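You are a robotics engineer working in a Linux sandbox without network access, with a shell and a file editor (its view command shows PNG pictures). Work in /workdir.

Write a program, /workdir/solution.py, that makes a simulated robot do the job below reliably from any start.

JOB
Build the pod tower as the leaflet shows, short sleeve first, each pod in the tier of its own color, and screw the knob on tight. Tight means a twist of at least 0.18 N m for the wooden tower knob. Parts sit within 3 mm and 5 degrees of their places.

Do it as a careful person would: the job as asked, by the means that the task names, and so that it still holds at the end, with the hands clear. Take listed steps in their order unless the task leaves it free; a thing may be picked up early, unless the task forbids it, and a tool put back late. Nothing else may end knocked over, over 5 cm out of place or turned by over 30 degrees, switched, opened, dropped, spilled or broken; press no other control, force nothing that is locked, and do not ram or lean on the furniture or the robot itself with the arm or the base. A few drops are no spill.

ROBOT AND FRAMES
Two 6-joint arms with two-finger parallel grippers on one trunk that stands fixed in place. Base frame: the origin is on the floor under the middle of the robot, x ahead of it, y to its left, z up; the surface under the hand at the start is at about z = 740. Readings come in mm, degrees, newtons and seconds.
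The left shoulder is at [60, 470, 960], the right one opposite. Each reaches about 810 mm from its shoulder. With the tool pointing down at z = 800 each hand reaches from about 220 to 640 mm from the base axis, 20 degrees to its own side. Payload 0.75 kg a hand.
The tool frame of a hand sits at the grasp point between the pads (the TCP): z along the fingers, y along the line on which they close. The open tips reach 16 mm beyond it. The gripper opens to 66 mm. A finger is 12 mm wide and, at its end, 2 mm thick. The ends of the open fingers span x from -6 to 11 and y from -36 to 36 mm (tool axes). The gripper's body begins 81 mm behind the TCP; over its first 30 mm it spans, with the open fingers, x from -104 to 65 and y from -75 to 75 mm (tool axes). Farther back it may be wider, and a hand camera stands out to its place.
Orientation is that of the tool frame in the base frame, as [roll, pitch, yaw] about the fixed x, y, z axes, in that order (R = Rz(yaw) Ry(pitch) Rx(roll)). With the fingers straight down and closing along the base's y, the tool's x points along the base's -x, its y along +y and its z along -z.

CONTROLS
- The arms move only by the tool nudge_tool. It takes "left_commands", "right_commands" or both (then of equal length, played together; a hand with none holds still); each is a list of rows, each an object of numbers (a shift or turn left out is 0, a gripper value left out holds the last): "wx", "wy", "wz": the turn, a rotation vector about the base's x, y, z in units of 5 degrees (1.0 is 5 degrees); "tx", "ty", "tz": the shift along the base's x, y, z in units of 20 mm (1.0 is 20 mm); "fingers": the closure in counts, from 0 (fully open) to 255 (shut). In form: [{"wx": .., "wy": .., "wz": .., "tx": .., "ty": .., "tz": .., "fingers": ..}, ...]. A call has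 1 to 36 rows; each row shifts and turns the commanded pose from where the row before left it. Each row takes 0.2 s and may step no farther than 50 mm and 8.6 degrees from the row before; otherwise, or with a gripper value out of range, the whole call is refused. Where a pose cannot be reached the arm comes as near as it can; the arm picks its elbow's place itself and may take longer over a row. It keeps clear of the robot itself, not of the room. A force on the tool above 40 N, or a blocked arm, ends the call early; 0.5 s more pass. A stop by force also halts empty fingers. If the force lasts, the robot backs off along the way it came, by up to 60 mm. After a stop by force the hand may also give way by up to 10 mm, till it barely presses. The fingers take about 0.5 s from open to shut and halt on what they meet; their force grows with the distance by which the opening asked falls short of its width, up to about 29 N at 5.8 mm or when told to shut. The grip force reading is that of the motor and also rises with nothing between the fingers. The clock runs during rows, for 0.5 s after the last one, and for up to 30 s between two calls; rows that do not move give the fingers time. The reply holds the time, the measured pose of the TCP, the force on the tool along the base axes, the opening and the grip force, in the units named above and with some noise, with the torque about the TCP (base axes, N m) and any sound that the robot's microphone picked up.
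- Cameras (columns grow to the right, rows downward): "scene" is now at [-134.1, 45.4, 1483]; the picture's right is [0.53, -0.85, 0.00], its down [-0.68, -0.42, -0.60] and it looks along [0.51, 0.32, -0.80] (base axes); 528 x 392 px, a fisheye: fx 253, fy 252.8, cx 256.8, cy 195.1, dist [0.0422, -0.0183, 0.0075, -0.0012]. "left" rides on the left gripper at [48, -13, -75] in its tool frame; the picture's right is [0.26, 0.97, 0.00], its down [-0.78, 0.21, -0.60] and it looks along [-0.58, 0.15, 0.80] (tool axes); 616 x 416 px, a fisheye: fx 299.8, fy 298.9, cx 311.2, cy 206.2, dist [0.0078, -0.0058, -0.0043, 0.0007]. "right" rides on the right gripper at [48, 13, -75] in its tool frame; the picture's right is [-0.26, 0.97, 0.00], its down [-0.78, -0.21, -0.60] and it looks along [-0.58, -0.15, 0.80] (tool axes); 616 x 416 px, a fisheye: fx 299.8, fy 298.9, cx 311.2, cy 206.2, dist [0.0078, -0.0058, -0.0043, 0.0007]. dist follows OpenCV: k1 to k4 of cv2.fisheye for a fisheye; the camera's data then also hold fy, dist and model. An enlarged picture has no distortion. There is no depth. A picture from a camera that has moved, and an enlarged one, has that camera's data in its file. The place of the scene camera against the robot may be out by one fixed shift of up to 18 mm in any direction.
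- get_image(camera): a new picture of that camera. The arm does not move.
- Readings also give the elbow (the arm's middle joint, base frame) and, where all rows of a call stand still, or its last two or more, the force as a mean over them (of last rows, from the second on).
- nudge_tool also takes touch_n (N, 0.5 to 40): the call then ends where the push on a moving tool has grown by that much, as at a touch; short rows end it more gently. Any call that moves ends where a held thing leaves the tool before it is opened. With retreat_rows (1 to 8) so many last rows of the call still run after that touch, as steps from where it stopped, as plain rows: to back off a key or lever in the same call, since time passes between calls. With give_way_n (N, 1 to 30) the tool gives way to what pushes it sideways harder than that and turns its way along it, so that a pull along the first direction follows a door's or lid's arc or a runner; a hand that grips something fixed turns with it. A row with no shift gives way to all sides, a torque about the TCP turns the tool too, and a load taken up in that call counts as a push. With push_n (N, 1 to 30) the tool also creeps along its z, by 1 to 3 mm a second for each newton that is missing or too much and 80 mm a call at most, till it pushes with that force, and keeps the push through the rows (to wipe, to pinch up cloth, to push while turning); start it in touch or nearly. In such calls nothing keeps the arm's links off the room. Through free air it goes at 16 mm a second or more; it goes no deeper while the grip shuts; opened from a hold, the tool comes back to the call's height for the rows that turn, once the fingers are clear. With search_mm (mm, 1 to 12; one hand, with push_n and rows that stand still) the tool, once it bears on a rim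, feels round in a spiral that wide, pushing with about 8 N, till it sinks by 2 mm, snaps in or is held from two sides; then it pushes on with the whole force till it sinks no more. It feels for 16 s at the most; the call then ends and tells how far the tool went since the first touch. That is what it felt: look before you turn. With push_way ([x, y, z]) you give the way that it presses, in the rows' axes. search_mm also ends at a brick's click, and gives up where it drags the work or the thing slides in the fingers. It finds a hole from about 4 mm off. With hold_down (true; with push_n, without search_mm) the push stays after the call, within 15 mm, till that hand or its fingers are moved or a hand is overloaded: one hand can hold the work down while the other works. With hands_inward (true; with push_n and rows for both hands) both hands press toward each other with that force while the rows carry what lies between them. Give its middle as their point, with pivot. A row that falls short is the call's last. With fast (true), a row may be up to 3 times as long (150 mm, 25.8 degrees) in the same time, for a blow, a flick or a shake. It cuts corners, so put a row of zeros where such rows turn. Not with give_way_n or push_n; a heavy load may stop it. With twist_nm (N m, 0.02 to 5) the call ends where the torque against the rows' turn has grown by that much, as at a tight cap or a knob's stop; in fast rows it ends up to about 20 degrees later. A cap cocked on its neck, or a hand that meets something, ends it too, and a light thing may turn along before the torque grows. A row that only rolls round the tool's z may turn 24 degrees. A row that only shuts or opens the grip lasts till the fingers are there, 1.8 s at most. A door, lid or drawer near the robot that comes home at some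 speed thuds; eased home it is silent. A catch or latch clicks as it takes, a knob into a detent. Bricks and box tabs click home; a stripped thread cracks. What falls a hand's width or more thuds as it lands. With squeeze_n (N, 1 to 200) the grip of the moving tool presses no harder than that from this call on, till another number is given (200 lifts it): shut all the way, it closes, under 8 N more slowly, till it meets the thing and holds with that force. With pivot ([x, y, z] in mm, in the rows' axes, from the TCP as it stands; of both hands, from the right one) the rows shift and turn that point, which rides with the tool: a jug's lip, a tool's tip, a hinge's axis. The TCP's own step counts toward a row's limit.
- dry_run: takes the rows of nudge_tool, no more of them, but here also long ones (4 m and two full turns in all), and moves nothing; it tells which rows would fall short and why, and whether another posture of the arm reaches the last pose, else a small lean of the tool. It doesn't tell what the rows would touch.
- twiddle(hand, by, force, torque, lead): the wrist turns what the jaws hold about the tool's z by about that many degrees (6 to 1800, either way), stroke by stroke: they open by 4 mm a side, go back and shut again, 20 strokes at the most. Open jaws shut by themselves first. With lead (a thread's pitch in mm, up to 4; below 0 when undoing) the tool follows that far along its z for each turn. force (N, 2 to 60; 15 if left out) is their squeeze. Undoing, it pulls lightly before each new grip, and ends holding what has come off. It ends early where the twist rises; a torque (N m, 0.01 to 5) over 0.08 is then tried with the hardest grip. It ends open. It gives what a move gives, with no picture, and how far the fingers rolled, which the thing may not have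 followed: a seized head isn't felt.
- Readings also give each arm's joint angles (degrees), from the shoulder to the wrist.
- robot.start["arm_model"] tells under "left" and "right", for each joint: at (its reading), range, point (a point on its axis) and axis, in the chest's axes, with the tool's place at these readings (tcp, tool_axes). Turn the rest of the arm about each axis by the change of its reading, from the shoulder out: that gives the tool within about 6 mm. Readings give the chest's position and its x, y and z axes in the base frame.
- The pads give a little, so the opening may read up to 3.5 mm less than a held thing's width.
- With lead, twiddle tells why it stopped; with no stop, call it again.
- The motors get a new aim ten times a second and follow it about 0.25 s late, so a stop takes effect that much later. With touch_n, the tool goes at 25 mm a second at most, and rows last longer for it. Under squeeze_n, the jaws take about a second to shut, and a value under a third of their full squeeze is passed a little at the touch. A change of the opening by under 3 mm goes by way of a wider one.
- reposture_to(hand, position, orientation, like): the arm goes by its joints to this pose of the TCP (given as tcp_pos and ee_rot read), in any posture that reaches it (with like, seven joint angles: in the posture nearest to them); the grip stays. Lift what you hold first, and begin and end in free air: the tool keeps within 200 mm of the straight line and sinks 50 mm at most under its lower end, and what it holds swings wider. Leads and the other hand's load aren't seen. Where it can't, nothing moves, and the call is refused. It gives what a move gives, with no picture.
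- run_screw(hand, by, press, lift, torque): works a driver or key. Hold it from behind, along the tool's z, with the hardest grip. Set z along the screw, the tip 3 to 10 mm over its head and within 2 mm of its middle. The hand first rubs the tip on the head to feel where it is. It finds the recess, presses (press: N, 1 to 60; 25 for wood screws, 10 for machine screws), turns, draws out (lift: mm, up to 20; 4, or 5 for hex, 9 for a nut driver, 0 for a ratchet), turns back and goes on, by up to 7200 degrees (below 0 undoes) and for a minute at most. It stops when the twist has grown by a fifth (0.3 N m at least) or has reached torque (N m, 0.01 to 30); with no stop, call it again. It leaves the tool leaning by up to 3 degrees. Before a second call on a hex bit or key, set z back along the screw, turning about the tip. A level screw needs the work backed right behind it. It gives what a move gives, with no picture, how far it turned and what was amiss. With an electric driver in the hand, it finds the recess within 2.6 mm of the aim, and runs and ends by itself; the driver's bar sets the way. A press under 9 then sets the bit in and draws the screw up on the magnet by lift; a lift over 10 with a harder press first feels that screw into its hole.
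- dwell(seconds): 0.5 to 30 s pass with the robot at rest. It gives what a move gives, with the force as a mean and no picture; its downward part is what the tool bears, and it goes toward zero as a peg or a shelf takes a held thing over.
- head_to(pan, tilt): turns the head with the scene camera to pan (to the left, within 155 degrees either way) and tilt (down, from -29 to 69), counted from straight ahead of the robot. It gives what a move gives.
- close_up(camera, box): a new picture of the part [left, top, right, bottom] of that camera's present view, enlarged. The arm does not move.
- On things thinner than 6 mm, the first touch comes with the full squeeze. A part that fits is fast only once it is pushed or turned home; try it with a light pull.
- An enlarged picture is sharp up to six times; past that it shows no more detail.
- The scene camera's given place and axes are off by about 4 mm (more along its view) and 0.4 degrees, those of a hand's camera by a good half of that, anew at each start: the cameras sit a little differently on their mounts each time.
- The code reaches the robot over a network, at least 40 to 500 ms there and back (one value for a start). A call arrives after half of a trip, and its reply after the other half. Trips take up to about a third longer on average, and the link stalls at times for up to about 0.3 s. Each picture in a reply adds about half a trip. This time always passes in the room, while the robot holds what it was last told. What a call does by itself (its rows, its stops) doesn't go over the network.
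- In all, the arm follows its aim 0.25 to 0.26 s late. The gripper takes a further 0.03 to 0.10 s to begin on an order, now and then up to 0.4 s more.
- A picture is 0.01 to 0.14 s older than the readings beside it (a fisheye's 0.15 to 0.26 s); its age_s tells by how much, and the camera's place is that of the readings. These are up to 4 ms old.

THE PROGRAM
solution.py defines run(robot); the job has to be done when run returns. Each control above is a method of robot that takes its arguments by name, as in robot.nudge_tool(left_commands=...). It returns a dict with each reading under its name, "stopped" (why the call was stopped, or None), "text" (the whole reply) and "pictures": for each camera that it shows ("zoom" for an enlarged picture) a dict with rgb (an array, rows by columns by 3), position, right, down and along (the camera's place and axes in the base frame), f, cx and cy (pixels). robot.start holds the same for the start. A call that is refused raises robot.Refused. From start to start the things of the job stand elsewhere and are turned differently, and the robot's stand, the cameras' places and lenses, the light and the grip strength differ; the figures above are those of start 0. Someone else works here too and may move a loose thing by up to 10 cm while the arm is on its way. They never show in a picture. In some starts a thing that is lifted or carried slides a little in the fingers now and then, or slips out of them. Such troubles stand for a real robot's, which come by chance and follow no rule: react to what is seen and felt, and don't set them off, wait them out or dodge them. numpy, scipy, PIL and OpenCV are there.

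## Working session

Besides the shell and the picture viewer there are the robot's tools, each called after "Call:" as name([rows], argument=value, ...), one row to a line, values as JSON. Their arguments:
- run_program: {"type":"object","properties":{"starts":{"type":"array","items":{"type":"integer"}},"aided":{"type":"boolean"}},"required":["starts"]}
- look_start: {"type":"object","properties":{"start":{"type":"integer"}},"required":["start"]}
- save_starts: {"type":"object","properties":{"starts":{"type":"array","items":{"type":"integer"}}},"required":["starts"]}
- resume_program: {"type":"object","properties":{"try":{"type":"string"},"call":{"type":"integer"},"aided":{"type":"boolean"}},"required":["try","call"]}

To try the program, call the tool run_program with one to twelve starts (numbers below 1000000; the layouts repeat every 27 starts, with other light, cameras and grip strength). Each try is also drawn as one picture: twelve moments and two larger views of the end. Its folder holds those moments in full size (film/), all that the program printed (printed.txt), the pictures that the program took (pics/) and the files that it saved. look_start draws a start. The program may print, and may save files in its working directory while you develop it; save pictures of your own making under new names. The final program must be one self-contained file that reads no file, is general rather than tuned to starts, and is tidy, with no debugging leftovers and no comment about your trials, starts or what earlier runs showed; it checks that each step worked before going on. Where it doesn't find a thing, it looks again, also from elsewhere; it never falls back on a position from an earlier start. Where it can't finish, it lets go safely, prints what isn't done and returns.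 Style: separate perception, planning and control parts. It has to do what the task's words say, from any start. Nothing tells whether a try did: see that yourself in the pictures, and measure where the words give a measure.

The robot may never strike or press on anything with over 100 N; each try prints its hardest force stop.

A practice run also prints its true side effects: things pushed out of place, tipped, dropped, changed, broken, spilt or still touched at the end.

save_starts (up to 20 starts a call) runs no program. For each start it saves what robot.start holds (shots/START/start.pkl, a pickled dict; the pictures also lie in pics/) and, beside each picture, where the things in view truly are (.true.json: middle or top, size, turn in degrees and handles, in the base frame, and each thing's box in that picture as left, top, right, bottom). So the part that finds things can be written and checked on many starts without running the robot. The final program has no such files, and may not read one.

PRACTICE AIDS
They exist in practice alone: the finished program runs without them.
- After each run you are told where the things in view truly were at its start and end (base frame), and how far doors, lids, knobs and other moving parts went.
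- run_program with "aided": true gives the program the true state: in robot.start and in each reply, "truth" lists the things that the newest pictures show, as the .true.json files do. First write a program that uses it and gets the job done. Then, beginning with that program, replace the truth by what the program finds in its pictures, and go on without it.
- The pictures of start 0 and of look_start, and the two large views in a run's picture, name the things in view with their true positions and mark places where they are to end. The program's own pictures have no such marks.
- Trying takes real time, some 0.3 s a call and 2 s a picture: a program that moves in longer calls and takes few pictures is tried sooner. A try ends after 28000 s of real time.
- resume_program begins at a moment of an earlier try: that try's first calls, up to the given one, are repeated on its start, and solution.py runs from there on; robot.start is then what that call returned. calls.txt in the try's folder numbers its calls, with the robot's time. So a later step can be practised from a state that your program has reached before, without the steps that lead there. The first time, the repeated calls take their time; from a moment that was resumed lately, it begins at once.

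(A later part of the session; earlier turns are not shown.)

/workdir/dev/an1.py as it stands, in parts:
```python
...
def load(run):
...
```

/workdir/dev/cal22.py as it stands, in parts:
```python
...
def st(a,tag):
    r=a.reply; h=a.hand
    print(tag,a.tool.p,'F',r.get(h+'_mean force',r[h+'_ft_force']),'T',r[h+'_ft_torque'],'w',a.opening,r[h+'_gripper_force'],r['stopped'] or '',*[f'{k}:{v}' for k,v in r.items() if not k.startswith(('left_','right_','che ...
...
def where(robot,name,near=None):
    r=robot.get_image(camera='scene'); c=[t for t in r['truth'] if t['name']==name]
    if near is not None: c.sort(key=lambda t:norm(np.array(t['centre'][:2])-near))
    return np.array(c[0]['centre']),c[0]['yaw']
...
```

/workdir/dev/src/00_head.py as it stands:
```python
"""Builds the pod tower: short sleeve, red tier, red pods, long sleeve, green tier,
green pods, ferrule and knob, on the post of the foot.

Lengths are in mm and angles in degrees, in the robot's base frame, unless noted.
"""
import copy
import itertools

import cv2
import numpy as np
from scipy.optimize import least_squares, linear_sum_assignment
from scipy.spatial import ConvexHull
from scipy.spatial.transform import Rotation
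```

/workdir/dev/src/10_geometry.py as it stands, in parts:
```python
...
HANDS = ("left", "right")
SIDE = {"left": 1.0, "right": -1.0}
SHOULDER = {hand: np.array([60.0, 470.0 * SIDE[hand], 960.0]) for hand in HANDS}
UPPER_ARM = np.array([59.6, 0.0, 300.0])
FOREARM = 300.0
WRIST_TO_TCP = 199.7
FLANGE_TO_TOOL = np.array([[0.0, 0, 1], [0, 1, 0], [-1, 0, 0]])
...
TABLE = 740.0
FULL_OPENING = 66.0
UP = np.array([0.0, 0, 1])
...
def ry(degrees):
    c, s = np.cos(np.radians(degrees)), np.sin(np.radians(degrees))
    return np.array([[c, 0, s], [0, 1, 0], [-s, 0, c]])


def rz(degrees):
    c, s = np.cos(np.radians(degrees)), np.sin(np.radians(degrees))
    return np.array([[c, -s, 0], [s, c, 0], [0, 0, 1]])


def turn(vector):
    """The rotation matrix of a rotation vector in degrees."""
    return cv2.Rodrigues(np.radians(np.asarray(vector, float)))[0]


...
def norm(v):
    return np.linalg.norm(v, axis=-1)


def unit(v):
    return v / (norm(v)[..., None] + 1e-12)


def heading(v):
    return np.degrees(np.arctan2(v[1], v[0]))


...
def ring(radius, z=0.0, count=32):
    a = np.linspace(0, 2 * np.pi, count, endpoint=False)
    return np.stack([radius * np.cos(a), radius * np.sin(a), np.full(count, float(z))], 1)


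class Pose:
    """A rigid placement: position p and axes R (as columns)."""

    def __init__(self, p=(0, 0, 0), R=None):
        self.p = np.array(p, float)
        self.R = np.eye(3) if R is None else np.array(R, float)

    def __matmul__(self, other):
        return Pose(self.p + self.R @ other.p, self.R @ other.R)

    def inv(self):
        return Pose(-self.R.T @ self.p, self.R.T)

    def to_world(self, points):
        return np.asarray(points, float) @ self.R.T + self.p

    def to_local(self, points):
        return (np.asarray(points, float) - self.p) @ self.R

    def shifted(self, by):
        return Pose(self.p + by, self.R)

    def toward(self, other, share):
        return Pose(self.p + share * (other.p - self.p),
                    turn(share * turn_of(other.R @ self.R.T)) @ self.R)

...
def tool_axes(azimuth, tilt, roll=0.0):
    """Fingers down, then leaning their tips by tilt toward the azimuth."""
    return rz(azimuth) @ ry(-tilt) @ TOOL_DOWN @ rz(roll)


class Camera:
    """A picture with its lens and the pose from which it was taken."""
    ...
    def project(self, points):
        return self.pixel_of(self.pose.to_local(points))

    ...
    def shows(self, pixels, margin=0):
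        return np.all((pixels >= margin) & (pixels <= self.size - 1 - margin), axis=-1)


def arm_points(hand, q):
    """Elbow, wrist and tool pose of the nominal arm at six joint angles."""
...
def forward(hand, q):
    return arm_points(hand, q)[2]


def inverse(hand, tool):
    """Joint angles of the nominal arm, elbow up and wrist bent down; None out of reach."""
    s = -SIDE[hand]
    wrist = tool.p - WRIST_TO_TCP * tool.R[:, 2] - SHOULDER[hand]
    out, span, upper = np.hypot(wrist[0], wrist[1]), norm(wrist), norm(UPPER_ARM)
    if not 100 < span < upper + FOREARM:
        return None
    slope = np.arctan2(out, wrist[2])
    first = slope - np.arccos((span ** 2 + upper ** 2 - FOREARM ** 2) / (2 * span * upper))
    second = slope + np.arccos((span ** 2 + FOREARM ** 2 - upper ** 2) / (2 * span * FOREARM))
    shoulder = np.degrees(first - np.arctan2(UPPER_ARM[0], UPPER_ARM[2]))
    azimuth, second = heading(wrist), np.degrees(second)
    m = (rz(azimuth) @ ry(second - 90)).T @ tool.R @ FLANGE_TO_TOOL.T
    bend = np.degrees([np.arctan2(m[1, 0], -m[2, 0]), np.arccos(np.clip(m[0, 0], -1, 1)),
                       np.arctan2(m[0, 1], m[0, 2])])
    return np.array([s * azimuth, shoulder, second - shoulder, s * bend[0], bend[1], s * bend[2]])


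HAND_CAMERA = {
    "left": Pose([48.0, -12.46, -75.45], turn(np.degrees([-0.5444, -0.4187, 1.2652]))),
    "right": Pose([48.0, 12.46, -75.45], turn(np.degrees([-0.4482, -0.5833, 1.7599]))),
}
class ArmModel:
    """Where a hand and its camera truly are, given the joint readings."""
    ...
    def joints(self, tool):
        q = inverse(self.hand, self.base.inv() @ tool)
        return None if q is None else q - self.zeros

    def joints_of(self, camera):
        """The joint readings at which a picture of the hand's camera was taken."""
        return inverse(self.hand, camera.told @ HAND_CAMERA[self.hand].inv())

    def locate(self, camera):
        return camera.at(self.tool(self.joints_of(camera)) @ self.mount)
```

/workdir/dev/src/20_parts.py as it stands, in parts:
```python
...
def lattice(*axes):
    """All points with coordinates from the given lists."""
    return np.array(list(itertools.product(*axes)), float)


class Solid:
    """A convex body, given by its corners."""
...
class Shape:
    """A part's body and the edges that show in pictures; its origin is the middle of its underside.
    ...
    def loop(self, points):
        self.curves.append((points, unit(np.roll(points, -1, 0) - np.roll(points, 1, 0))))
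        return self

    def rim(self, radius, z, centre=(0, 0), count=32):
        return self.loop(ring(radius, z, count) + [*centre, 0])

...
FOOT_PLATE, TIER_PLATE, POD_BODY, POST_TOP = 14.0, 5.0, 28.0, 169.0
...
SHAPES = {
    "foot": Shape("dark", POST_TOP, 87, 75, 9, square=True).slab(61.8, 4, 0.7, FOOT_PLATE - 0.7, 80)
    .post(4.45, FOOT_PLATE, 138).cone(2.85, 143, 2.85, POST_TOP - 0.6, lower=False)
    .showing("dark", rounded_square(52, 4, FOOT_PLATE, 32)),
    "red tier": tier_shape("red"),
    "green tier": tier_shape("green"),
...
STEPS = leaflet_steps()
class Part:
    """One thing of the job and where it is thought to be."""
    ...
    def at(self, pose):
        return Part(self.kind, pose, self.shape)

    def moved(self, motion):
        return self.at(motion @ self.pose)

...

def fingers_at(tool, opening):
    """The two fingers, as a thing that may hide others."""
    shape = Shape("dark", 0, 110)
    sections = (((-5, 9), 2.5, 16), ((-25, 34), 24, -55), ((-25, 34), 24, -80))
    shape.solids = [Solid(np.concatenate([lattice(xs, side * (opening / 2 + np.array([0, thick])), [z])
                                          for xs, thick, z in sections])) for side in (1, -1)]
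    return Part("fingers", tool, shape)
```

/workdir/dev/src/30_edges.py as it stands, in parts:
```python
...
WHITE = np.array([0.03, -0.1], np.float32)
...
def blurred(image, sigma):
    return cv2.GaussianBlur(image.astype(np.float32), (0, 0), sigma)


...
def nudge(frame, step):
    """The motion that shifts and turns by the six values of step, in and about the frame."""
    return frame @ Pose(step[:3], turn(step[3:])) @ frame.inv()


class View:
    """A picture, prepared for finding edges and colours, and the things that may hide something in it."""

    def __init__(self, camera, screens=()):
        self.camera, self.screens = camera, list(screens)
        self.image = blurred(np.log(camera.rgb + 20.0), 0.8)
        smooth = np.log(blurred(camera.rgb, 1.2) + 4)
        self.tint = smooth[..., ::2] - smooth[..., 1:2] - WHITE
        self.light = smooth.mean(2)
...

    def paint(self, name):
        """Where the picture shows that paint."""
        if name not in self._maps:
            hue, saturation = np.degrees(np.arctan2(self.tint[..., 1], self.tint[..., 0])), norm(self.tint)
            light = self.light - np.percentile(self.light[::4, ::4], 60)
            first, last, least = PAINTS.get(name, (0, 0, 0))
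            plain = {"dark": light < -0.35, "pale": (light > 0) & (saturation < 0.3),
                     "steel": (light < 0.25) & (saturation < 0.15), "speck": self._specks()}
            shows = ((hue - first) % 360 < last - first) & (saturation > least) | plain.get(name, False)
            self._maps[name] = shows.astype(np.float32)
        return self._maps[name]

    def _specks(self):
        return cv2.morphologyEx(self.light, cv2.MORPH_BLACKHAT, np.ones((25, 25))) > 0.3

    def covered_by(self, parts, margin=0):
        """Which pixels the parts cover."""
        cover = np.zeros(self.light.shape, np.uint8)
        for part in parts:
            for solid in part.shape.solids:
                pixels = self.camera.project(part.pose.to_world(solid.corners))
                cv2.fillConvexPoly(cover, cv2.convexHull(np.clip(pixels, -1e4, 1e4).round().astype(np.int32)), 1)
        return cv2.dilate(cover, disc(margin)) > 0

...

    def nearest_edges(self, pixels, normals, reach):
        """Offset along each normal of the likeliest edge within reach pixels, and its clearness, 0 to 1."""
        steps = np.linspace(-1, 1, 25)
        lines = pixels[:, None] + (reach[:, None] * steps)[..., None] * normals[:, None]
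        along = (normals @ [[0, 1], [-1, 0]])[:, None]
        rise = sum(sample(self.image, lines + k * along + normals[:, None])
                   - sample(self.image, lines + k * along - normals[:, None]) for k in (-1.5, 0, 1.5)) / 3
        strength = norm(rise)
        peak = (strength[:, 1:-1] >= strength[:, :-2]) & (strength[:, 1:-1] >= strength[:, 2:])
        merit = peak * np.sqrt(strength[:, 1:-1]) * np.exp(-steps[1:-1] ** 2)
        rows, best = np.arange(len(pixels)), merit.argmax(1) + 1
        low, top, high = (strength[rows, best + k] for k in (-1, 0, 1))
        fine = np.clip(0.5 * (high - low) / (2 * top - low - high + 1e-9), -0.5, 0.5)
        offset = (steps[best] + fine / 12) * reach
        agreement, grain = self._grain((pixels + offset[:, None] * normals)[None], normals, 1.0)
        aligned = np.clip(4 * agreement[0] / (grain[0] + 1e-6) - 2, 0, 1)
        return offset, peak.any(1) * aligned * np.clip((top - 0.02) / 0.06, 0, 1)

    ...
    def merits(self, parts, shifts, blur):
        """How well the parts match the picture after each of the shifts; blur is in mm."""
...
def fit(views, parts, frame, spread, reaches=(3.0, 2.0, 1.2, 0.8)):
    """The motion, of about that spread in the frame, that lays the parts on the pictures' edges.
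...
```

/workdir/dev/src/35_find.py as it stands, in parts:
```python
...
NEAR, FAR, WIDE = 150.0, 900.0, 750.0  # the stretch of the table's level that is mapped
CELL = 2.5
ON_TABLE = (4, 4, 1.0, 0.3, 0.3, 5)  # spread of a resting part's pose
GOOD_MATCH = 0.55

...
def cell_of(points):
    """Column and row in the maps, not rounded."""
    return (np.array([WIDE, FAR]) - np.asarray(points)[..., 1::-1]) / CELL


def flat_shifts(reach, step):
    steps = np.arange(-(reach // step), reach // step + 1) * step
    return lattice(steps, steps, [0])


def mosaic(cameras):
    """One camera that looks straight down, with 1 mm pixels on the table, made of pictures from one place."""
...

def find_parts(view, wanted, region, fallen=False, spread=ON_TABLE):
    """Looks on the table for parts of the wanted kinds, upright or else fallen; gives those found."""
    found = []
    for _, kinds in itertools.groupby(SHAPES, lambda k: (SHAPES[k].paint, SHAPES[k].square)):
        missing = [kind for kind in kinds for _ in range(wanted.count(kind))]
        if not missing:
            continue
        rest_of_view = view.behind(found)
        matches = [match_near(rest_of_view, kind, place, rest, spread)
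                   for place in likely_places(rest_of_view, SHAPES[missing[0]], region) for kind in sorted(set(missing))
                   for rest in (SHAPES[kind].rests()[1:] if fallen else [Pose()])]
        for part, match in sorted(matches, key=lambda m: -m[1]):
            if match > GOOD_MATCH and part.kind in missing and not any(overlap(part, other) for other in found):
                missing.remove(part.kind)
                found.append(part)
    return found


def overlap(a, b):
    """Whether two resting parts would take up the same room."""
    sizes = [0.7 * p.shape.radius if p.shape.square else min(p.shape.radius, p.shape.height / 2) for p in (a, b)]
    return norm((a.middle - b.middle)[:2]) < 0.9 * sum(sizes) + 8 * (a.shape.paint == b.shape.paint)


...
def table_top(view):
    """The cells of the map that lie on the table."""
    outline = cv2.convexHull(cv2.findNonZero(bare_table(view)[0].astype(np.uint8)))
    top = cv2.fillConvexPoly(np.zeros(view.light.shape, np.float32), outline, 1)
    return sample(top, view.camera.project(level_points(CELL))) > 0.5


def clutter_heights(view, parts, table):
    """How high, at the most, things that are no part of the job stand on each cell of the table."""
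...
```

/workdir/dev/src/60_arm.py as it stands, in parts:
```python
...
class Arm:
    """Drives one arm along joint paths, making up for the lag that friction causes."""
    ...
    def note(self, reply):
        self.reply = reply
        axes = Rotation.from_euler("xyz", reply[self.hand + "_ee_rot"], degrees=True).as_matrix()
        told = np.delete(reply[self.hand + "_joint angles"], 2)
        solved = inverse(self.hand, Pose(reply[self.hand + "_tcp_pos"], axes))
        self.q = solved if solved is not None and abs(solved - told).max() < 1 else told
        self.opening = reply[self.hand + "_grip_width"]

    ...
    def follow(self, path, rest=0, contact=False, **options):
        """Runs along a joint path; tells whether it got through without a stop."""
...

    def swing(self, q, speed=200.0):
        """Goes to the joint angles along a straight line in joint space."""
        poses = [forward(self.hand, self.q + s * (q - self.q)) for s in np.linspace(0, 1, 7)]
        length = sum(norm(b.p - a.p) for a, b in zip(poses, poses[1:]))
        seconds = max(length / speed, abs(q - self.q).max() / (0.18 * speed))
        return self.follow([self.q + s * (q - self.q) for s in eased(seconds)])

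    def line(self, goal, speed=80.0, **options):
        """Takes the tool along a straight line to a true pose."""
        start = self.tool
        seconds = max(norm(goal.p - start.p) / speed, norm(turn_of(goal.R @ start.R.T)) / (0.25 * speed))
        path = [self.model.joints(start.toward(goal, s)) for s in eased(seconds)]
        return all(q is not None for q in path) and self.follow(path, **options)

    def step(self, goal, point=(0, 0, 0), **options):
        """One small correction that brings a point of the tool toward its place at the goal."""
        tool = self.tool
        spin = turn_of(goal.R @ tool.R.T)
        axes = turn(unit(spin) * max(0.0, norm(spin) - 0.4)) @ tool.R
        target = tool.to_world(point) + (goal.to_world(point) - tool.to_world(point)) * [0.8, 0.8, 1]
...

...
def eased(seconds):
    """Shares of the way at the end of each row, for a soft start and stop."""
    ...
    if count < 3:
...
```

```bash
cd /workdir; python - <<'E'
s=open('dev/src/10_geometry.py').read()
s=s.replace('''    """A rigid placement: position p and axes R (as columns)."""''','''    """A rigid placement, or a stack of them: position p and axes R (as columns)."""''')
s=s.replace('''    def __matmul__(self, other):
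        return Pose(self.p + self.R @ other.p, self.R @ other.R)
''','''    @staticmethod
    def stack(poses):
        return Pose([pose.p for pose in poses], [pose.R for pose in poses])

    def __getitem__(self, index):
        return Pose(self.p[index], self.R[index])

    def __matmul__(self, other):
        return Pose(self.p + (self.R @ other.p[..., None])[..., 0], self.R @ other.R)
''')
a=s.index("def inverse(hand, tool):"); b=s.index("HAND_CAMERA = {")
s=s[:a]+'''def inverse(hand, tool):
    """Joint angles of the nominal arm, elbow up and wrist bent down; NaN out of reach."""
    s = -SIDE[hand]
    wrist = tool.p - WRIST_TO_TCP * tool.R[..., 2] - SHOULDER[hand]
    x, y, z = np.moveaxis(wrist, -1, 0)
    upper = norm(UPPER_ARM)
    span = np.where((norm(wrist) > 100) & (norm(wrist) < upper + FOREARM), norm(wrist), np.nan)
    azimuth, slope = np.arctan2(y, x), np.arctan2(np.hypot(x, y), z)
    first = slope - np.arccos((span ** 2 + upper ** 2 - FOREARM ** 2) / (2 * span * upper))
    second = slope + np.arccos((span ** 2 + FOREARM ** 2 - upper ** 2) / (2 * span * FOREARM))
    shoulder = first - np.arctan2(UPPER_ARM[0], UPPER_ARM[2])
    along = np.stack([np.sin(second) * np.cos(azimuth), np.sin(second) * np.sin(azimuth), np.cos(second)], -1)
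    across = np.stack([-np.sin(azimuth), np.cos(azimuth), 0 * azimuth], -1)
    m = np.stack([along, across, np.cross(along, across)], -2) @ tool.R @ FLANGE_TO_TOOL.T
    return np.degrees(np.stack([s * azimuth, shoulder, second - shoulder, s * np.arctan2(m[..., 1, 0], -m[..., 2, 0]),
                                np.arccos(np.clip(m[..., 0, 0], -1, 1)), s * np.arctan2(m[..., 0, 1], m[..., 0, 2])], -1))


'''+s[b:]
s=s.replace('''        q = inverse(self.hand, self.base.inv() @ tool)
        return None if q is None else q - self.zeros
''','''        return inverse(self.hand, self.base.inv() @ tool) - self.zeros
''')
s=s.replace('''    def joints_of(self, camera):
        """The joint readings at which a picture of the hand's camera was taken."""
        return inverse(self.hand, camera.told @ HAND_CAMERA[self.hand].inv())

    def locate(self, camera):
        return camera.at(self.tool(self.joints_of(camera)) @ self.mount)
''','''    def readings(self, camera):
        """The joint readings at which a picture of the hand's camera was taken."""
        return inverse(self.hand, camera.told @ HAND_CAMERA[self.hand].inv())

    def locate(self, camera):
        return camera.at(self.tool(self.readings(camera)) @ self.mount)
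''')
open('dev/src/10_geometry.py','w').write(s)

s=open('dev/src/60_arm.py').read()
s=s.replace("solved if solved is not None and abs(solved - told).max() < 1 else told","solved if abs(solved - told).max() < 1 else told")
s=s.replace("all(q is not None for q in path) and","np.isfinite(path).all() and")
open('dev/src/60_arm.py','w').write(s)

s=open('dev/src/20_parts.py').read()
s=s.replace('''    def rim(self, radius, z, centre=(0, 0), count=32):
        return self.loop(ring(radius, z, count) + [*centre, 0])''','''    def rim(self, radius, z, centre=(0, 0), count=32):
        return self.loop(ring(radius, z, min(count, int(4 * radius))) + [*centre, 0])''')
a=s.index("def fingers_at(")
s=s[:a]+'''# Cuts through a finger: where along the tool's z, from and to along its x, and the thickness.
FINGER = np.array([[16, -4, 8, 2.5], [-55, -25, 34, 24], [-78, -25, 34, 38]])
PADS = np.array([2.0, 0, 8])  # where in the tool's frame a part is pinched


def fingers_at(tool, opening):
    """The two fingers, as a thing that may hide others."""
    shape = Shape("dark", 0, 110)
    shape.solids = [Solid(np.concatenate([lattice((x0, x1), side * (opening / 2 + np.array([0, thick])), [z])
                                          for z, x0, x1, thick in FINGER])) for side in (1, -1)]
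    return Part("fingers", tool, shape)


def finger_points():
    """Points on the outside of the shut fingers."""
    points = []
    for z in np.arange(16, -79, -5.0):
        x0, x1, thick = (np.interp(-z, -FINGER[:, 0], column) for column in FINGER.T[1:])
        points.append(lattice(np.linspace(x0, x1, int(x1 - x0) // 8 + 2), (-thick, -2.5, 2.5, thick), [z]))
    return np.concatenate(points)


def body_points():
    """Points on the gripper's rail, motor, two cameras and wrist."""
    boxes = (((-24, 30), (-75, 75), (-106, -78)), ((-42, 18), (-20, 20), (-133, -85)),
             ((-114, -42), (-21, 21), (-130, -90)), ((30, 67), (-26, 26), (-110, -72)),
             ((-32, 32), (-32, 32), (-235, -110)))
    points = []
    for box in boxes:
        inside = lattice(*(np.linspace(low, high, (high - low) // 13 + 2) for low, high in box))
        points.append(inside[(inside[..., None] == box).any((1, 2))])
    return np.concatenate(points)


FINGER_POINTS, BODY_POINTS = finger_points(), body_points()
'''
open('dev/src/20_parts.py','w').write(s)

s=open('dev/src/30_edges.py').read()
# split the geometric part of a view off
a=s.index("class View:"); b=s.index("    def paint(self, name):"); c=s.index("    def covered_by"); d=s.index("    def nearest_edges")
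s=s[:a]+'''class Sight:
    """What a camera can see past the things that are in its way."""

    def __init__(self, camera, screens=()):
        self.camera, self.screens = camera, list(screens)

    def behind(self, things):
        """The same sight with more things in the way."""
        sight = copy.copy(self)
        sight.screens = self.screens + list(things)
        return sight

'''+s[c:d].replace("np.zeros(self.light.shape, np.uint8)","np.zeros(self.camera.size[::-1], np.uint8)")+'''
class View(Sight):
    """A picture, prepared for finding edges and colours."""

    def __init__(self, camera, screens=()):
        super().__init__(camera, screens)
        self.image = blurred(np.log(camera.rgb + np.float32(20)), 0.8)
        smooth = np.log(blurred(camera.rgb, 1.2) + 4)
        self.tint = smooth[..., ::2] - smooth[..., 1:2] - WHITE
        self.light = smooth.mean(2)
        self._maps = {}

'''+s[b:c]+s[d:]
s=s.replace('''"steel": (light < 0.25) & (saturation < 0.15), "speck": self._specks()}''','''"steel": (light < 0.25) & (saturation < 0.15),
                     "speck": cv2.morphologyEx(light, cv2.MORPH_BLACKHAT, np.ones((25, 25))) > 0.3}''')
s=s.replace('''    def _specks(self):
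        return cv2.morphologyEx(self.light, cv2.MORPH_BLACKHAT, np.ones((25, 25))) > 0.3

''','')
open('dev/src/30_edges.py','w').write(s)

s=open('dev/src/35_find.py').read()
s=s.replace("ON_TABLE = (4, 4, 1.0, 0.3, 0.3, 5)  # spread of a resting part's pose\nGOOD_MATCH = 0.55","ON_TABLE = (4, 4, 0.01, 0.01, 0.01, 5)  # spread of a resting part's pose\nGOOD_MATCH = 0.55")
s=s.replace('''def find_parts(view, wanted, region, fallen=False, spread=ON_TABLE):
    """Looks on the table for parts of the wanted kinds, upright or else fallen; gives those found."""''','''def find_parts(view, wanted, region, fallen=False, spread=ON_TABLE, witnesses=()):
    """Looks in a region of the table for upright, or for fallen, parts of the wanted kinds.

    Other views may bear witness where two matches vie with each other.
    """''')
s=s.replace('''        for part, match in sorted(matches, key=lambda m: -m[1]):
            if match > GOOD_MATCH and part.kind in missing and not any(overlap(part, other) for other in found):''','''        ranks = {part: match + 2 * sum(w.merits([part], flat_shifts(3, 1), 1.0).max() / len(witnesses) for w in witnesses)
                 for part, match in matches if match > GOOD_MATCH}
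        for part in sorted(ranks, key=ranks.get, reverse=True):
            if part.kind in missing and not any(overlap(part, other) for other in found):''')
open('dev/src/35_find.py','w').write(s)
E
cat > dev/src/40_calib.py <<'E'

# ======================================================================================
# Perception: learning the errors of the arms and cameras from the pods' lids
# ======================================================================================

POD_TOP = np.array([0, 0, SHAPES["red pod"].height])


class Calibration:
    """Adjusts both arm models, the scene camera and the pods' places until all sightings agree."""

    SCENE_SPREAD = np.array([11, 11, 11, 0.4, 0.4, 0.4])

    def __init__(self, scene, pods):
        self.scene, self.kinds = scene, [pod.kind for pod in pods]
        self.lids = np.array([pod.pose.to_world(POD_TOP) for pod in pods])
        self.sightings = []
        self.spread = np.r_[ArmModel.SPREAD, ArmModel.SPREAD, self.SCENE_SPREAD, np.full(2 * len(pods), 50.0)]
        self.values = np.zeros(len(self.spread))

    def unpack(self, values):
        """The arm models, the motion that corrects the scene camera, and the lids' places."""
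        left, right, scene, lids = np.split(values, np.cumsum([len(ArmModel.SPREAD)] * 2 + [6]))
        return ({"left": ArmModel("left", left), "right": ArmModel("right", right)},
                nudge(Pose(self.scene.pose.p), scene), self.lids + lids.reshape(-1, 2) @ np.eye(2, 3))

    def misses(self, values):
        """By how much each lid is seen away from where it should be, in units of the expected noise."""
        models, correction, lids = self.unpack(values)
        misses = [(self.scene.at(correction @ self.scene.pose).project(lids) - self.scene.project(self.lids)) / 0.4]
        for hand, q, camera, numbers, pixels in self.sightings:
            misses.append((camera.at(models[hand].tool(q) @ models[hand].mount).project(lids[numbers]) - pixels) / 0.6)
        return np.concatenate(misses)

    def add(self, hand, camera, pods):
        """Takes in the pods that a hand's camera has seen; tells whether they could be told apart."""
        models, _, lids = self.unpack(self.values)
        seen = np.array([pod.pose.to_world(POD_TOP) for pod in pods]).reshape(-1, 3)
        numbers, chosen = self._pair(seen, [pod.kind for pod in pods], lids)
        if len(numbers) < 3:
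            return False
        self.sightings.append((hand, models[hand].readings(camera), camera, numbers, camera.project(seen[chosen])))
        self.values = least_squares(self._residuals, self.values, x_scale=self.spread, max_nfev=12).x
        return True

    def _residuals(self, values):
        misses = self.misses(values)
        soft = 1 + (norm(misses)[:, None] / 3) ** 2
        return np.r_[(misses / soft ** 0.25).ravel(), values / self.spread]

    def _pair(self, seen, kinds, lids):
        """Matches the seen lids with the known ones, allowing for a common shift and turn."""
        alike = np.array([[a == b for b in kinds] for a in self.kinds]).reshape(len(lids), -1)
        best, pairs = -np.inf, ([], [])
        for (known, new), yaw in itertools.product(np.argwhere(alike), range(-9, 10, 3)):
            shift = norm(lids[known] - seen[new])
            distances = norm(lids[:, None] - ((seen - seen[new]) @ rz(yaw).T + lids[known])) + 1000 * ~alike
            rows, columns = linear_sum_assignment(np.minimum(distances, 30))
            worth = (30 - np.minimum(distances[rows, columns], 30)).sum() - 0.2 * shift
            if shift < 90 and worth > best:
                close = distances[rows, columns] < 30
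                best, pairs = worth, (rows[close], columns[close])
        return pairs
E
cat > dev/src/50_plan.py <<'E'

# ======================================================================================
# Planning: room, grips, routes and places
# ======================================================================================

JOINT_LOW = np.array([-170, -100, 28, -130, 15, -170])
JOINT_HIGH = np.array([170, 68, 150, 130, 120, 170])
JOINT_COMFORT = np.array([20, 20, 30, 40, 20, 20])
LIFT = 45.0  # how far a part is lifted straight up
STROKE = 160.0  # the tool rolls this far to either side when it screws


class World:
    """What is known to stand on the table. The tower's first part is the foot."""

    def __init__(self, table, clutter, tower, loose):
        self.table, self.clutter, self.tower, self.loose = table, clutter, list(tower), list(loose)

    @property
    def foot(self):
        return self.tower[0]

    @property
    def parts(self):
        return self.tower + self.loose

    def without(self, *parts):
        return World(self.table, self.clutter, *([p for p in group if p not in parts] for group in (self.tower, self.loose)))

    def open_seats(self):
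        """The kind of part that comes next, and its seats that are still empty."""
        for kind, seats in STEPS:
            taken = [self.foot.pose.to_local(part.pose.p) for part in self.tower if part.kind == kind]
            empty = [seat for seat in seats if all(norm(seat.p - place) > 20 for place in taken)]
            if empty:
                return kind, [self.foot.pose @ seat for seat in empty]
        return None, []

    def ahead(self, kind, foot_pose):
        """The world as it will be when that kind's turn has come, with the foot at that pose."""
        earlier = list(itertools.takewhile(lambda step: step[0] != kind, STEPS))
        tower = [self.foot.at(foot_pose)] + [Part(k, foot_pose @ seat) for k, seats in earlier for seat in seats]
        return World(self.table, self.clutter, tower, [p for p in self.loose if p.kind not in dict(earlier)])


def footprint(points):
    """The cells of the map under the points' convex hull."""
    cells = np.zeros((int((FAR - NEAR) / CELL), int(2 * WIDE / CELL)), np.uint8)
    return cv2.fillConvexPoly(cells, cv2.convexHull((cell_of(points) * 16).round().astype(np.int32)), 1, shift=4) > 0


def distance_to(cells):
    """The distance from each cell of the map to the nearest of those cells."""
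    return np.maximum(CELL * cv2.distanceTransform((~cells).astype(np.uint8), cv2.DIST_L2, 5) - 0.5, 0)


def look_up(cells, points):
    """A map's values under the points."""
    column, row = np.clip(cell_of(points).round().astype(int), 0, np.array(cells.shape[1::-1]) - 1).T
    return cells[row, column]


class Room:
    """Tells how near the gripper comes to the things on the table."""

    def __init__(self, world):
        heights = world.clutter
        for part in world.parts:
            for solid in part.shape.solids:
                corners = part.pose.to_world(solid.corners)
                heights = np.maximum(heights, footprint(corners) * np.round(corners[:, 2].max() - TABLE))
        self.levels = np.unique(np.maximum(heights, 1))
        self.distances = np.stack([distance_to(heights >= level) for level in self.levels], -1)

    def gap(self, points):
        above = np.maximum(points[:, 2:] - TABLE - self.levels, 0)
        return np.sqrt((look_up(self.distances, points) ** 2 + above ** 2).min())

    def gaps(self, tool, opening):
        """The room round the fingers and round the gripper's body."""
        fingers = tool.to_world(FINGER_POINTS + np.sign(FINGER_POINTS) * [0, opening / 2, 0])
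        body = tool.to_world(BODY_POINTS)
        return self.gap(fingers) * (fingers[:, 2].min() > TABLE + 1.5), min(self.gap(body), body[:, 2].min() - TABLE)

    def crowding(self, tools, opening):
        """The cost of passing through these poses; infinite where one of them doesn't fit."""
        worst = 0.0
        for tool in tools:
            fingers, body = self.gaps(tool, opening)
            if fingers < 2 or body < 8:
                return np.inf
            worst = max(worst, 1.5 * max(0, 1 - fingers / 9) ** 2 + 2 * max(0, 1 - body / 30) ** 2)
        return worst

    def leeway(self, tool, opening, load=None):
        """The least room round the gripper and round a part that it holds."""
        room = min(*self.gaps(tool, opening), tool.p[2] - TABLE)
        if load is None:
            return room
        corners, middle = load.moved(tool).corners, load.moved(tool).middle
        points = np.concatenate([middle + share * (corners - middle) for share in np.linspace(1, 0, 6)])
        return min(room, self.gap(points), points[:, 2].min() - TABLE)


def posture_cost(q):
    """How awkward joint angles are; infinite out of reach or beyond their limits."""
    margin = np.minimum(q - JOINT_LOW, JOINT_HIGH - q)
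    cost = (np.maximum(0, 1 - margin / JOINT_COMFORT) ** 2).sum(-1) + 0.3 * (q[..., 3] / 90) ** 2
    return np.where((margin >= 0).all(-1), cost, np.inf)


def cheapest(bounds, further_cost, limit=np.inf):
    """The index with the least sum of its bound and its further cost, and that sum."""
    best = None
    for index in np.argsort(bounds):
        if bounds[index] >= limit - 0.05:
            break
        cost = bounds[index] + further_cost(index)
        if cost < limit:
            best, limit = index, cost
    return best, np.inf if best is None else limit


GRIP_TILTS = np.repeat(np.arange(-170, 181, 10), 24)
GRIP_AXES = np.array([tool_axes(azimuth, tilt) for tilt in range(-170, 181, 10) for azimuth in range(0, 360, 15)])


def grips_on(part):
    """Poses of the tool, in the part's frame, with the jaws level and pointing down; and their tilts."""
    shape = part.shape
    tools = part.pose @ Pose([0, 0, shape.pinch] - GRIP_AXES @ PADS, GRIP_AXES)
    usable = (abs(tools.R[:, 2, 1]) < 0.13) & (tools.R[:, 2, 2] < -0.45)
    if shape.square:
        usable &= abs(GRIP_AXES[:, :2, 1]).max(1) > 0.99
    tips = tools.p[:, 2] + (tools.R[:, 2] @ lattice(FINGER[0, 1:3], [0], FINGER[0, :1]).T).min(1)
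    floor = part.corners[:, 2].min() + 3 + shape.square * (TIER_PLATE + 1)
    tools = tools.shifted(np.maximum(floor - tips, 0)[:, None] * UP)
    return (part.pose.inv() @ tools)[usable], GRIP_TILTS[usable]


def backed_off(tool):
    """The pose from which the hand looks at a part and then moves in on it."""
    back = np.maximum(45, (TABLE + 72 - tool.p[..., 2]) / -tool.R[..., 2, 2])
    return tool.shifted(-back[..., None] * tool.R[..., 2])


def wide_open(shape):
    return min(shape.width + 18, FULL_OPENING)


def just_open(shape):
    return shape.width + 10


@dataclass
class Seat:
    """A part's goal, the height over it from which it is lowered, and from how high it may slide home."""

    pose: Pose
    entry: float
    slide: float
    on_post: bool = False


def tower_seats(world):
    """The seats of the next step."""
    kind, poses = world.open_seats()
    if kind.endswith("pod"):
        return [Seat(pose, POD_BODY + 22, 18) for pose in poses]
    over_tip = world.foot.pose.p[2] + POST_TOP - poses[0].p[2]
    return [Seat(poses[0], over_tip + 14, 0 if kind == "knob" else min(55, over_tip - 10), True)]


@dataclass
class Transfer:
    """A way to take a part to a seat: the grip in the part's frame, the goal, and the height to let go at."""

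    cost: float
    hand: str
    part: Part
    grip: Pose
    seat: Seat
    release: float


class Planner:
    """Chooses hands, grips and routes in a given world."""

    def __init__(self, world, models):
        self.world, self.models, self.room = world, models, Room(world)

    def strain(self, hand, tools):
        return posture_cost(self.models[hand].joints(tools))

    def approach_strain(self, hand, tools):
        return (self.strain(hand, tools) + self.strain(hand, backed_off(tools))) / 2

    def approach_crowding(self, part, tool):
        return self.room.crowding([tool.toward(backed_off(tool), s) for s in (0, 0.3, 0.6, 1)], wide_open(part.shape))

    def release_height(self, shape, tool, seat):
        """The lowest height over the seat at which the fingers can let go, and the cost of getting there."""
        best = (np.inf, None)
        for height in (0, 3, 6, 10, 14, 18, 25, 32, 40, 47, 54):
            if height <= seat.slide and height / 40 < best[0]:
                cost = self.room.crowding([tool.shifted(height * UP)], just_open(shape)) + height / 40
                best = min(best, (cost, height), key=lambda option: option[0])
        if best[1] is None:
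            return best
        way = [tool.shifted(h * UP) for h in np.linspace(seat.entry, best[1], 4, endpoint=False)]
        return best[0] + 0.3 * self.room.crowding(way, shape.width), best[1]

    def placing(self, hand, part, grip, seats, limit=np.inf):
        """The best way to seat a part that is held with that grip, or None."""
        spins = Pose.stack([Pose(R=rz(a)) for a in range(0, 360, 90 if part.shape.square else 15)])
        options = [replace(seat, pose=seat.pose @ spin) for seat in seats for spin in spins]
        tools = Pose.stack([seat.pose for seat in options]) @ grip
        entries = tools.shifted(np.outer([seat.entry for seat in options], UP))
        bounds = (self.strain(hand, tools.shifted(seats[0].slide / 2 * UP)) + self.strain(hand, entries)) / 2
        bounds[(abs(tools.R[:, 2, 1]) > 0.3) | (tools.R[:, 2, 2] > -0.4)] = np.inf
        if part.kind == "knob" and seats[0].on_post:
            bounds += np.nan_to_num(abs(self.models[hand].joints(tools)[:, 5] - STROKE * SIDE[hand])) / 100
        releases = {}

        def further_cost(index):
            cost, releases[index] = self.release_height(part.shape, tools[index], options[index])
            return cost

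        index, cost = cheapest(bounds, further_cost, limit)
        return None if index is None else Transfer(cost, hand, part, grip, options[index], releases[index])

    def transfer(self, parts, seats, enough=0.0):
        """The best way to take one of the parts to one of the seats, or the first good enough; else None."""
        options = []
        for part, hand in itertools.product(parts, HANDS):
            flips = [Pose(), Pose([0, 0, part.shape.height], ry(180))][:1 + part.shape.two_way]
            for either in (part.at(part.pose @ flip) for flip in flips):
                grips, tilts = grips_on(either)
                tools = either.pose @ grips
                bounds = self.approach_strain(hand, tools) + 0.3 * self.strain(hand, tools.shifted(LIFT * UP))
                bounds += (tools.R[:, 2, 2] + 1) * 1.5 + 0.4 * (tilts < 0)
                upright_only = part.kind == "knob" and seats[0].on_post
                options += [(bounds[tilts == t], hand, part, either.pose, grips[tilts == t])
                            for t in np.unique(tilts) if t == 0 or not upright_only]
        best, limit = None, np.inf
        for bounds, hand, part, pose, grips in sorted(options, key=lambda option: option[0].min()):
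            index, cost = cheapest(bounds, lambda i: self.approach_crowding(part, pose @ grips[i]), limit)
            plan = None if index is None else self.placing(hand, part, grips[index], seats, limit - cost)
            if plan:
                part.pose = pose
                best, limit = plan, cost + plan.cost
                best.cost = limit
            if limit < enough:
                break
        return best

    def route(self, hand, start, end, opening, load=None):
        """Joint angles to pass through, no higher up than it takes to keep clear of everything."""
        model = self.models[hand]
        ends = [model.tool(q) for q in (start, end)]
        at_ends = [self.room.leeway(tool, opening, load) for tool in ends]

        def shortfall(corners):
            worst = 0.0
            for a, b in zip(corners, corners[1:]):
                for share in np.linspace(0, 1, int(abs(b - a)[:5].max() / 2.5 + abs(b - a)[5] / 12) + 2)[1:]:
                    tool = model.tool(a + share * (b - a))
                    need = min(25, *(room - 3 + 0.3 * norm(tool.p - e.p) for room, e in zip(at_ends, ends)))
                    worst = max(worst, need - self.room.leeway(tool, opening, load))
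            return worst

        routes = []
        for level in TABLE + np.array([0, 110, 150, 190, 230, 270, 320]):
            corners = [start, raised(hand, start, level), raised(hand, end, level), end]
            routes.append((shortfall(corners), corners[1:]))
            if routes[-1][0] <= 0:
                break
        return min(routes, key=lambda option: option[0])[1]


def raised(hand, q, level):
    """The joint angles that lift the tool to a level, drawing it in as far as its reach demands."""
    _, wrist, tool = arm_points(hand, q)
    rise, out = level - tool.p[2], (wrist - SHOULDER[hand]) * [1, 1, 0]
    if rise <= 0:
        return q
    reach = np.sqrt(max(585 ** 2 - (wrist[2] + rise - SHOULDER[hand][2]) ** 2, 0))
    higher = inverse(hand, tool.shifted(rise * UP - unit(out) * max(0, norm(out) - reach)))
    return higher if abs(higher - q)[3:].max() < 60 and higher[4] < JOINT_HIGH[4] else np.r_[higher[:3], q[3:]]


def survey_postures(planner, hand, lens, lids):
    """Postures, each unlike those before it, from which the hand's camera sees many of the lids."""
    model, options = planner.models[hand], []
    bearing = heading(lids.mean(0) - SHOULDER[hand])
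    for swing, out, height, tilt, twist, roll in lattice((-25, 0, 25), (340, 450, 560), (120, 200, 290), (0, 20, 40),
                                                         (-35, 0, 35), (-130, -60, 0, 60, 130)):
        place = SHOULDER[hand] * [1, 1, 0] + out * rz(bearing + swing)[:, 0] + (TABLE + height) * UP
        tool = Pose(place, tool_axes(bearing + swing + twist, tilt, roll))
        camera = lens.at(tool @ model.mount)
        pixels = camera.project(lids)
        plain = (pixels[:, 1] < 0.55 * camera.size[1]) | (abs(pixels[:, 0] - camera.centre[0]) < 0.13 * camera.size[0])
        seen = (camera.shows(pixels, 45) & plain & (norm(lids - camera.pose.p) < 480)).sum()
        if seen >= 3:
            options.append((model.joints(tool), seen))
    postures, seen = (np.array(column) for column in zip(*options))
    scaled = postures / [15, 12, 18, 22, 18, 70]
    novelty = np.where(posture_cost(postures) < 0.6, 3.0, 0.0)
    while novelty.max() > 0:
        index = (novelty * np.sqrt(seen)).argmax()
        novelty[index] = 0
        if planner.room.leeway(model.tool(postures[index]), FULL_OPENING) > 50:
            novelty = np.minimum(np.where(novelty == 3.0, 9.0, novelty), np.nan_to_num(norm(scaled - scaled[index])))
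            yield postures[index]
E
sed -i 's/^import itertools$/import itertools\nfrom dataclasses import dataclass, replace/' dev/src/00_head.py
cat >> dev/src/60_arm.py <<'E'
E
python - <<'E'
s=open('/workdir/dev/src/60_arm.py').read()
a=s.index("    def swing(self"); b=s.index("    def line(self")
s=s[:a]+'''    def swing(self, corners, speed=200.0):
        """Goes through a list of joint angles along straight lines in joint space."""
        path = []
        for a, b in zip([self.q, *corners], corners):
            places = np.array([forward(self.hand, q).p for q in np.linspace(a, b, 7)])
            seconds = max(norm(np.diff(places, axis=0)).sum() / speed, abs(b - a).max() / (0.18 * speed))
            path += [a + share * (b - a) for share in eased(seconds) if seconds > 0]
        return not path or self.follow(path)

'''+s[b:]
open('/workdir/dev/src/60_arm.py','w').write(s)
E
cat > dev/x5.py <<'E'
import pickle,time
np.set_printoptions(precision=2,suppress=True,linewidth=200)
ALL=['foot']+[k for k,s in STEPS for _ in s]
def run(robot):
    A={h:Arm(robot,h) for h in HANDS}; park={h:inverse(h,Pose([280,540*SIDE[h],1080],tool_axes(0,0))) for h in HANDS}
    for h in HANDS: A[h].swing([raised(h,A[h].q,1080),park[h]],300)
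    robot.head_to(pan=0,tilt=48)
    r=robot.get_image(camera='scene'); out=[(r['pictures']['scene'],r['truth'])]; c=Camera(out[0][0])
    for y in (-480,-160,160,480):
        u,v=c.project([470,y,760]); r=robot.close_up(camera='scene',box=[int(u-66),int(v-66),int(u-66)+132,int(v-66)+132]); out.append((r['pictures']['zoom'],r['truth']))
    pickle.dump(out,open('survey.pkl','wb'))
    v=View(mosaic([Camera(p) for p,t in out])); table=table_top(v); parts=find_parts(v,ALL,distance_to(table)<15)
    w=World(table,clutter_heights(v,parts,table),parts[:1],parts[1:]); pl=Planner(w,{h:A[h].model for h in HANDS})
    lids=np.array([p.pose.to_world(POD_TOP) for p in parts if p.kind.endswith('pod')]); log=[]
    for h in HANDS:
        a=A[h]
        for q in itertools.islice(survey_postures(pl,h,Camera(robot.start['pictures'][h]),lids),10):
            ok=a.swing(pl.route(h,a.q,q,66),250); a.follow([a.q],rest=1)
            r=robot.get_image(camera=h); log.append((h,r['pictures'][h],r['truth']))
            if not ok: print('stopped',a.reply['stopped'])
        a.swing(pl.route(h,a.q,park[h],66),300)
    pickle.dump(log,open('cal.pkl','wb'))
E
cat > dev/v6.py <<'E'
exec(open('/workdir/dev/v2.py').read().split("if __name__")[0])
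ALL=['foot']+[k for k,s in STEPS for _ in s]
for s in (0,1):
    out=pickle.load(open(f'/workdir/runs/020_start{s}/survey.pkl','rb')); st=pickle.load(open(f'/workdir/shots/{s}/start.pkl','rb'))
    v=View(mosaic([Camera(p) for p,t in out])); table=table_top(v); parts=find_parts(v,ALL,distance_to(table)<15)
    t0=time.time(); w=World(table,clutter_heights(v,parts,table),parts[:1],parts[1:]); pl=Planner(w,{h:ArmModel(h) for h in HANDS}); print(time.time()-t0,len(pl.room.levels),len(FINGER_POINTS),len(BODY_POINTS))
    lids=np.array([p.pose.to_world(POD_TOP) for p in parts if p.kind.endswith('pod')])
    for h in HANDS:
        q0=inverse(h,Pose([280,540*SIDE[h],1080],tool_axes(0,0)))
        for q in itertools.islice(survey_postures(pl,h,Camera(st['pictures'][h]),lids),6):
            t0=time.time(); r=pl.route(h,q0,q,66); print(h,q,forward(h,q).p,[round(forward(h,x).p[2]) for x in r],'%.2f'%(time.time()-t0)); q0=q
E
python dev/v6.py
```

```text
0.19669604301452637 25 496 800
left [50.09 18.14 71.26 -0.   90.6  25.  ] [ 348.69  124.81 1030.  ] [1080, 1030, 1030] 0.01
left [ 87.15  17.03 119.14 -65.48  31.14 161.4 ] [175.76  35.14 860.  ] [1030, 860, 860] 0.01
left [  38.04   17.03  119.14   65.48   31.14 -101.4 ] [348.69 124.81 860.  ] [860, 860, 860] 0.02
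left [ 42.5  -11.06 136.25 -51.85  40.37 -41.02] [367.91 325.81 940.  ] [860, 940, 940] 0.01
left [  84.29   25.42   86.58  -39.81   44.42 -162.55] [204.05 -71.15 940.  ] [940, 940, 940] 0.01
left [  7.69 -19.33 124.76  38.77  54.42 160.09] [ 367.91  325.81 1030.  ] [940, 1030, 1030] 0.01
right [ 64.71   2.4  131.92 -25.07  33.29   2.44] [ 245.9  -185.32  860.  ] [1080, 860, 860] 0.01
right [56.85 47.21 39.03  0.   93.76 35.  ] [366.19  -1.12 940.  ] [890, 940, 940] 0.03
right [  19.8    17.03  119.14   65.48   31.14 -161.4 ] [ 442.23 -232.51  860.  ] [940, 860, 860] 0.01
right [ 22.66  25.42  86.58  39.81  44.42 162.55] [ 535.66 -174.45  940.  ] [860, 940, 940] 0.01
right [ 91.05  32.62  91.33 -49.85  35.89 140.52] [139.34  84.35 860.  ] [940, 930, 860] 0.04
right [  31.85   18.14   71.26    0.     90.6  -130.  ] [ 442.23 -232.51 1030.  ] [860, 1030, 1030] 0.01
0.18678855895996094 25 496 800
left [57.34 47.21 39.03 -0.   93.76 25.  ] [362.18  -1.48 940.  ] [1080, 940, 940] 0.01
left [  32.34  -26.3   130.26   -0.     36.04 -130.  ] [ 347.25  288.1  1030.  ] [940, 1030, 1030] 0.01
left [ 69.4   17.03 119.14 -65.48  31.14 101.4 ] [302.82  91.14 860.  ] [1030, 860, 860] 0.01
left [ 23.15  25.42  86.58  39.81  44.42 162.55] [533.12 170.4  940.  ] [860, 940, 940] 0.01
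left [ 57.34  -3.37  99.74  -0.    83.63 -25.  ] [ 243.46  183.75 1030.  ] [940, 1030, 1030] 0.01
left [  26.67   18.92  107.2    20.19   40.24 -114.61] [440.19 229.25 860.  ] [1030, 860, 860] 0.01
right [ -4.87 -11.06 136.25  51.85  40.37  41.02] [ 391.89 -396.2   940.  ] [1080, 940, 940] 0.01
right [ 71.73  32.62  91.33 -49.85  35.89  80.52] [318.27  26.89 860.  ] [940, 860, 860] 0.01
right [  12.54   47.21   39.03    0.     93.76 -130.  ] [ 606.65 -348.45  940.  ] [970, 970, 940] 0.06
right [  29.94  -11.06  136.25  -51.85   40.37 -141.02] [ 391.89 -396.2   940.  ] [940, 940, 940] 0.01
right [  50.48   17.03  119.14   65.48   31.14 -101.4 ] [267.54 -70.72 860.  ] [940, 860, 860] 0.01
right [ 12.54  20.52  85.02   0.    74.46 165.  ] [ 499.27 -372.33  940.  ] [970, 970, 940] 0.06
```

```bash
cd /workdir; python - <<'E'
s=open('dev/src/50_plan.py').read()
s=s.replace("def route(self, hand, start, end, opening, load=None):","def route(self, hand, start, end, opening, load=None, margin=25):")
s=s.replace("need = min(25, *(room","need = min(margin, *(room")
s=s.replace("        if seen >= 3:\n","        if seen >= 3 and place[0] > 250:\n")
open('dev/src/50_plan.py','w').write(s)
E
sed -i 's/pl.route(h,a.q,q,66)/pl.route(h,a.q,q,66,margin=50)/; s/pl.route(h,a.q,park\[h\],66)/pl.route(h,a.q,park[h],66,margin=50)/' dev/x5.py; cat dev/src/* dev/x5.py > solution.py
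```

```text
(no output)
```

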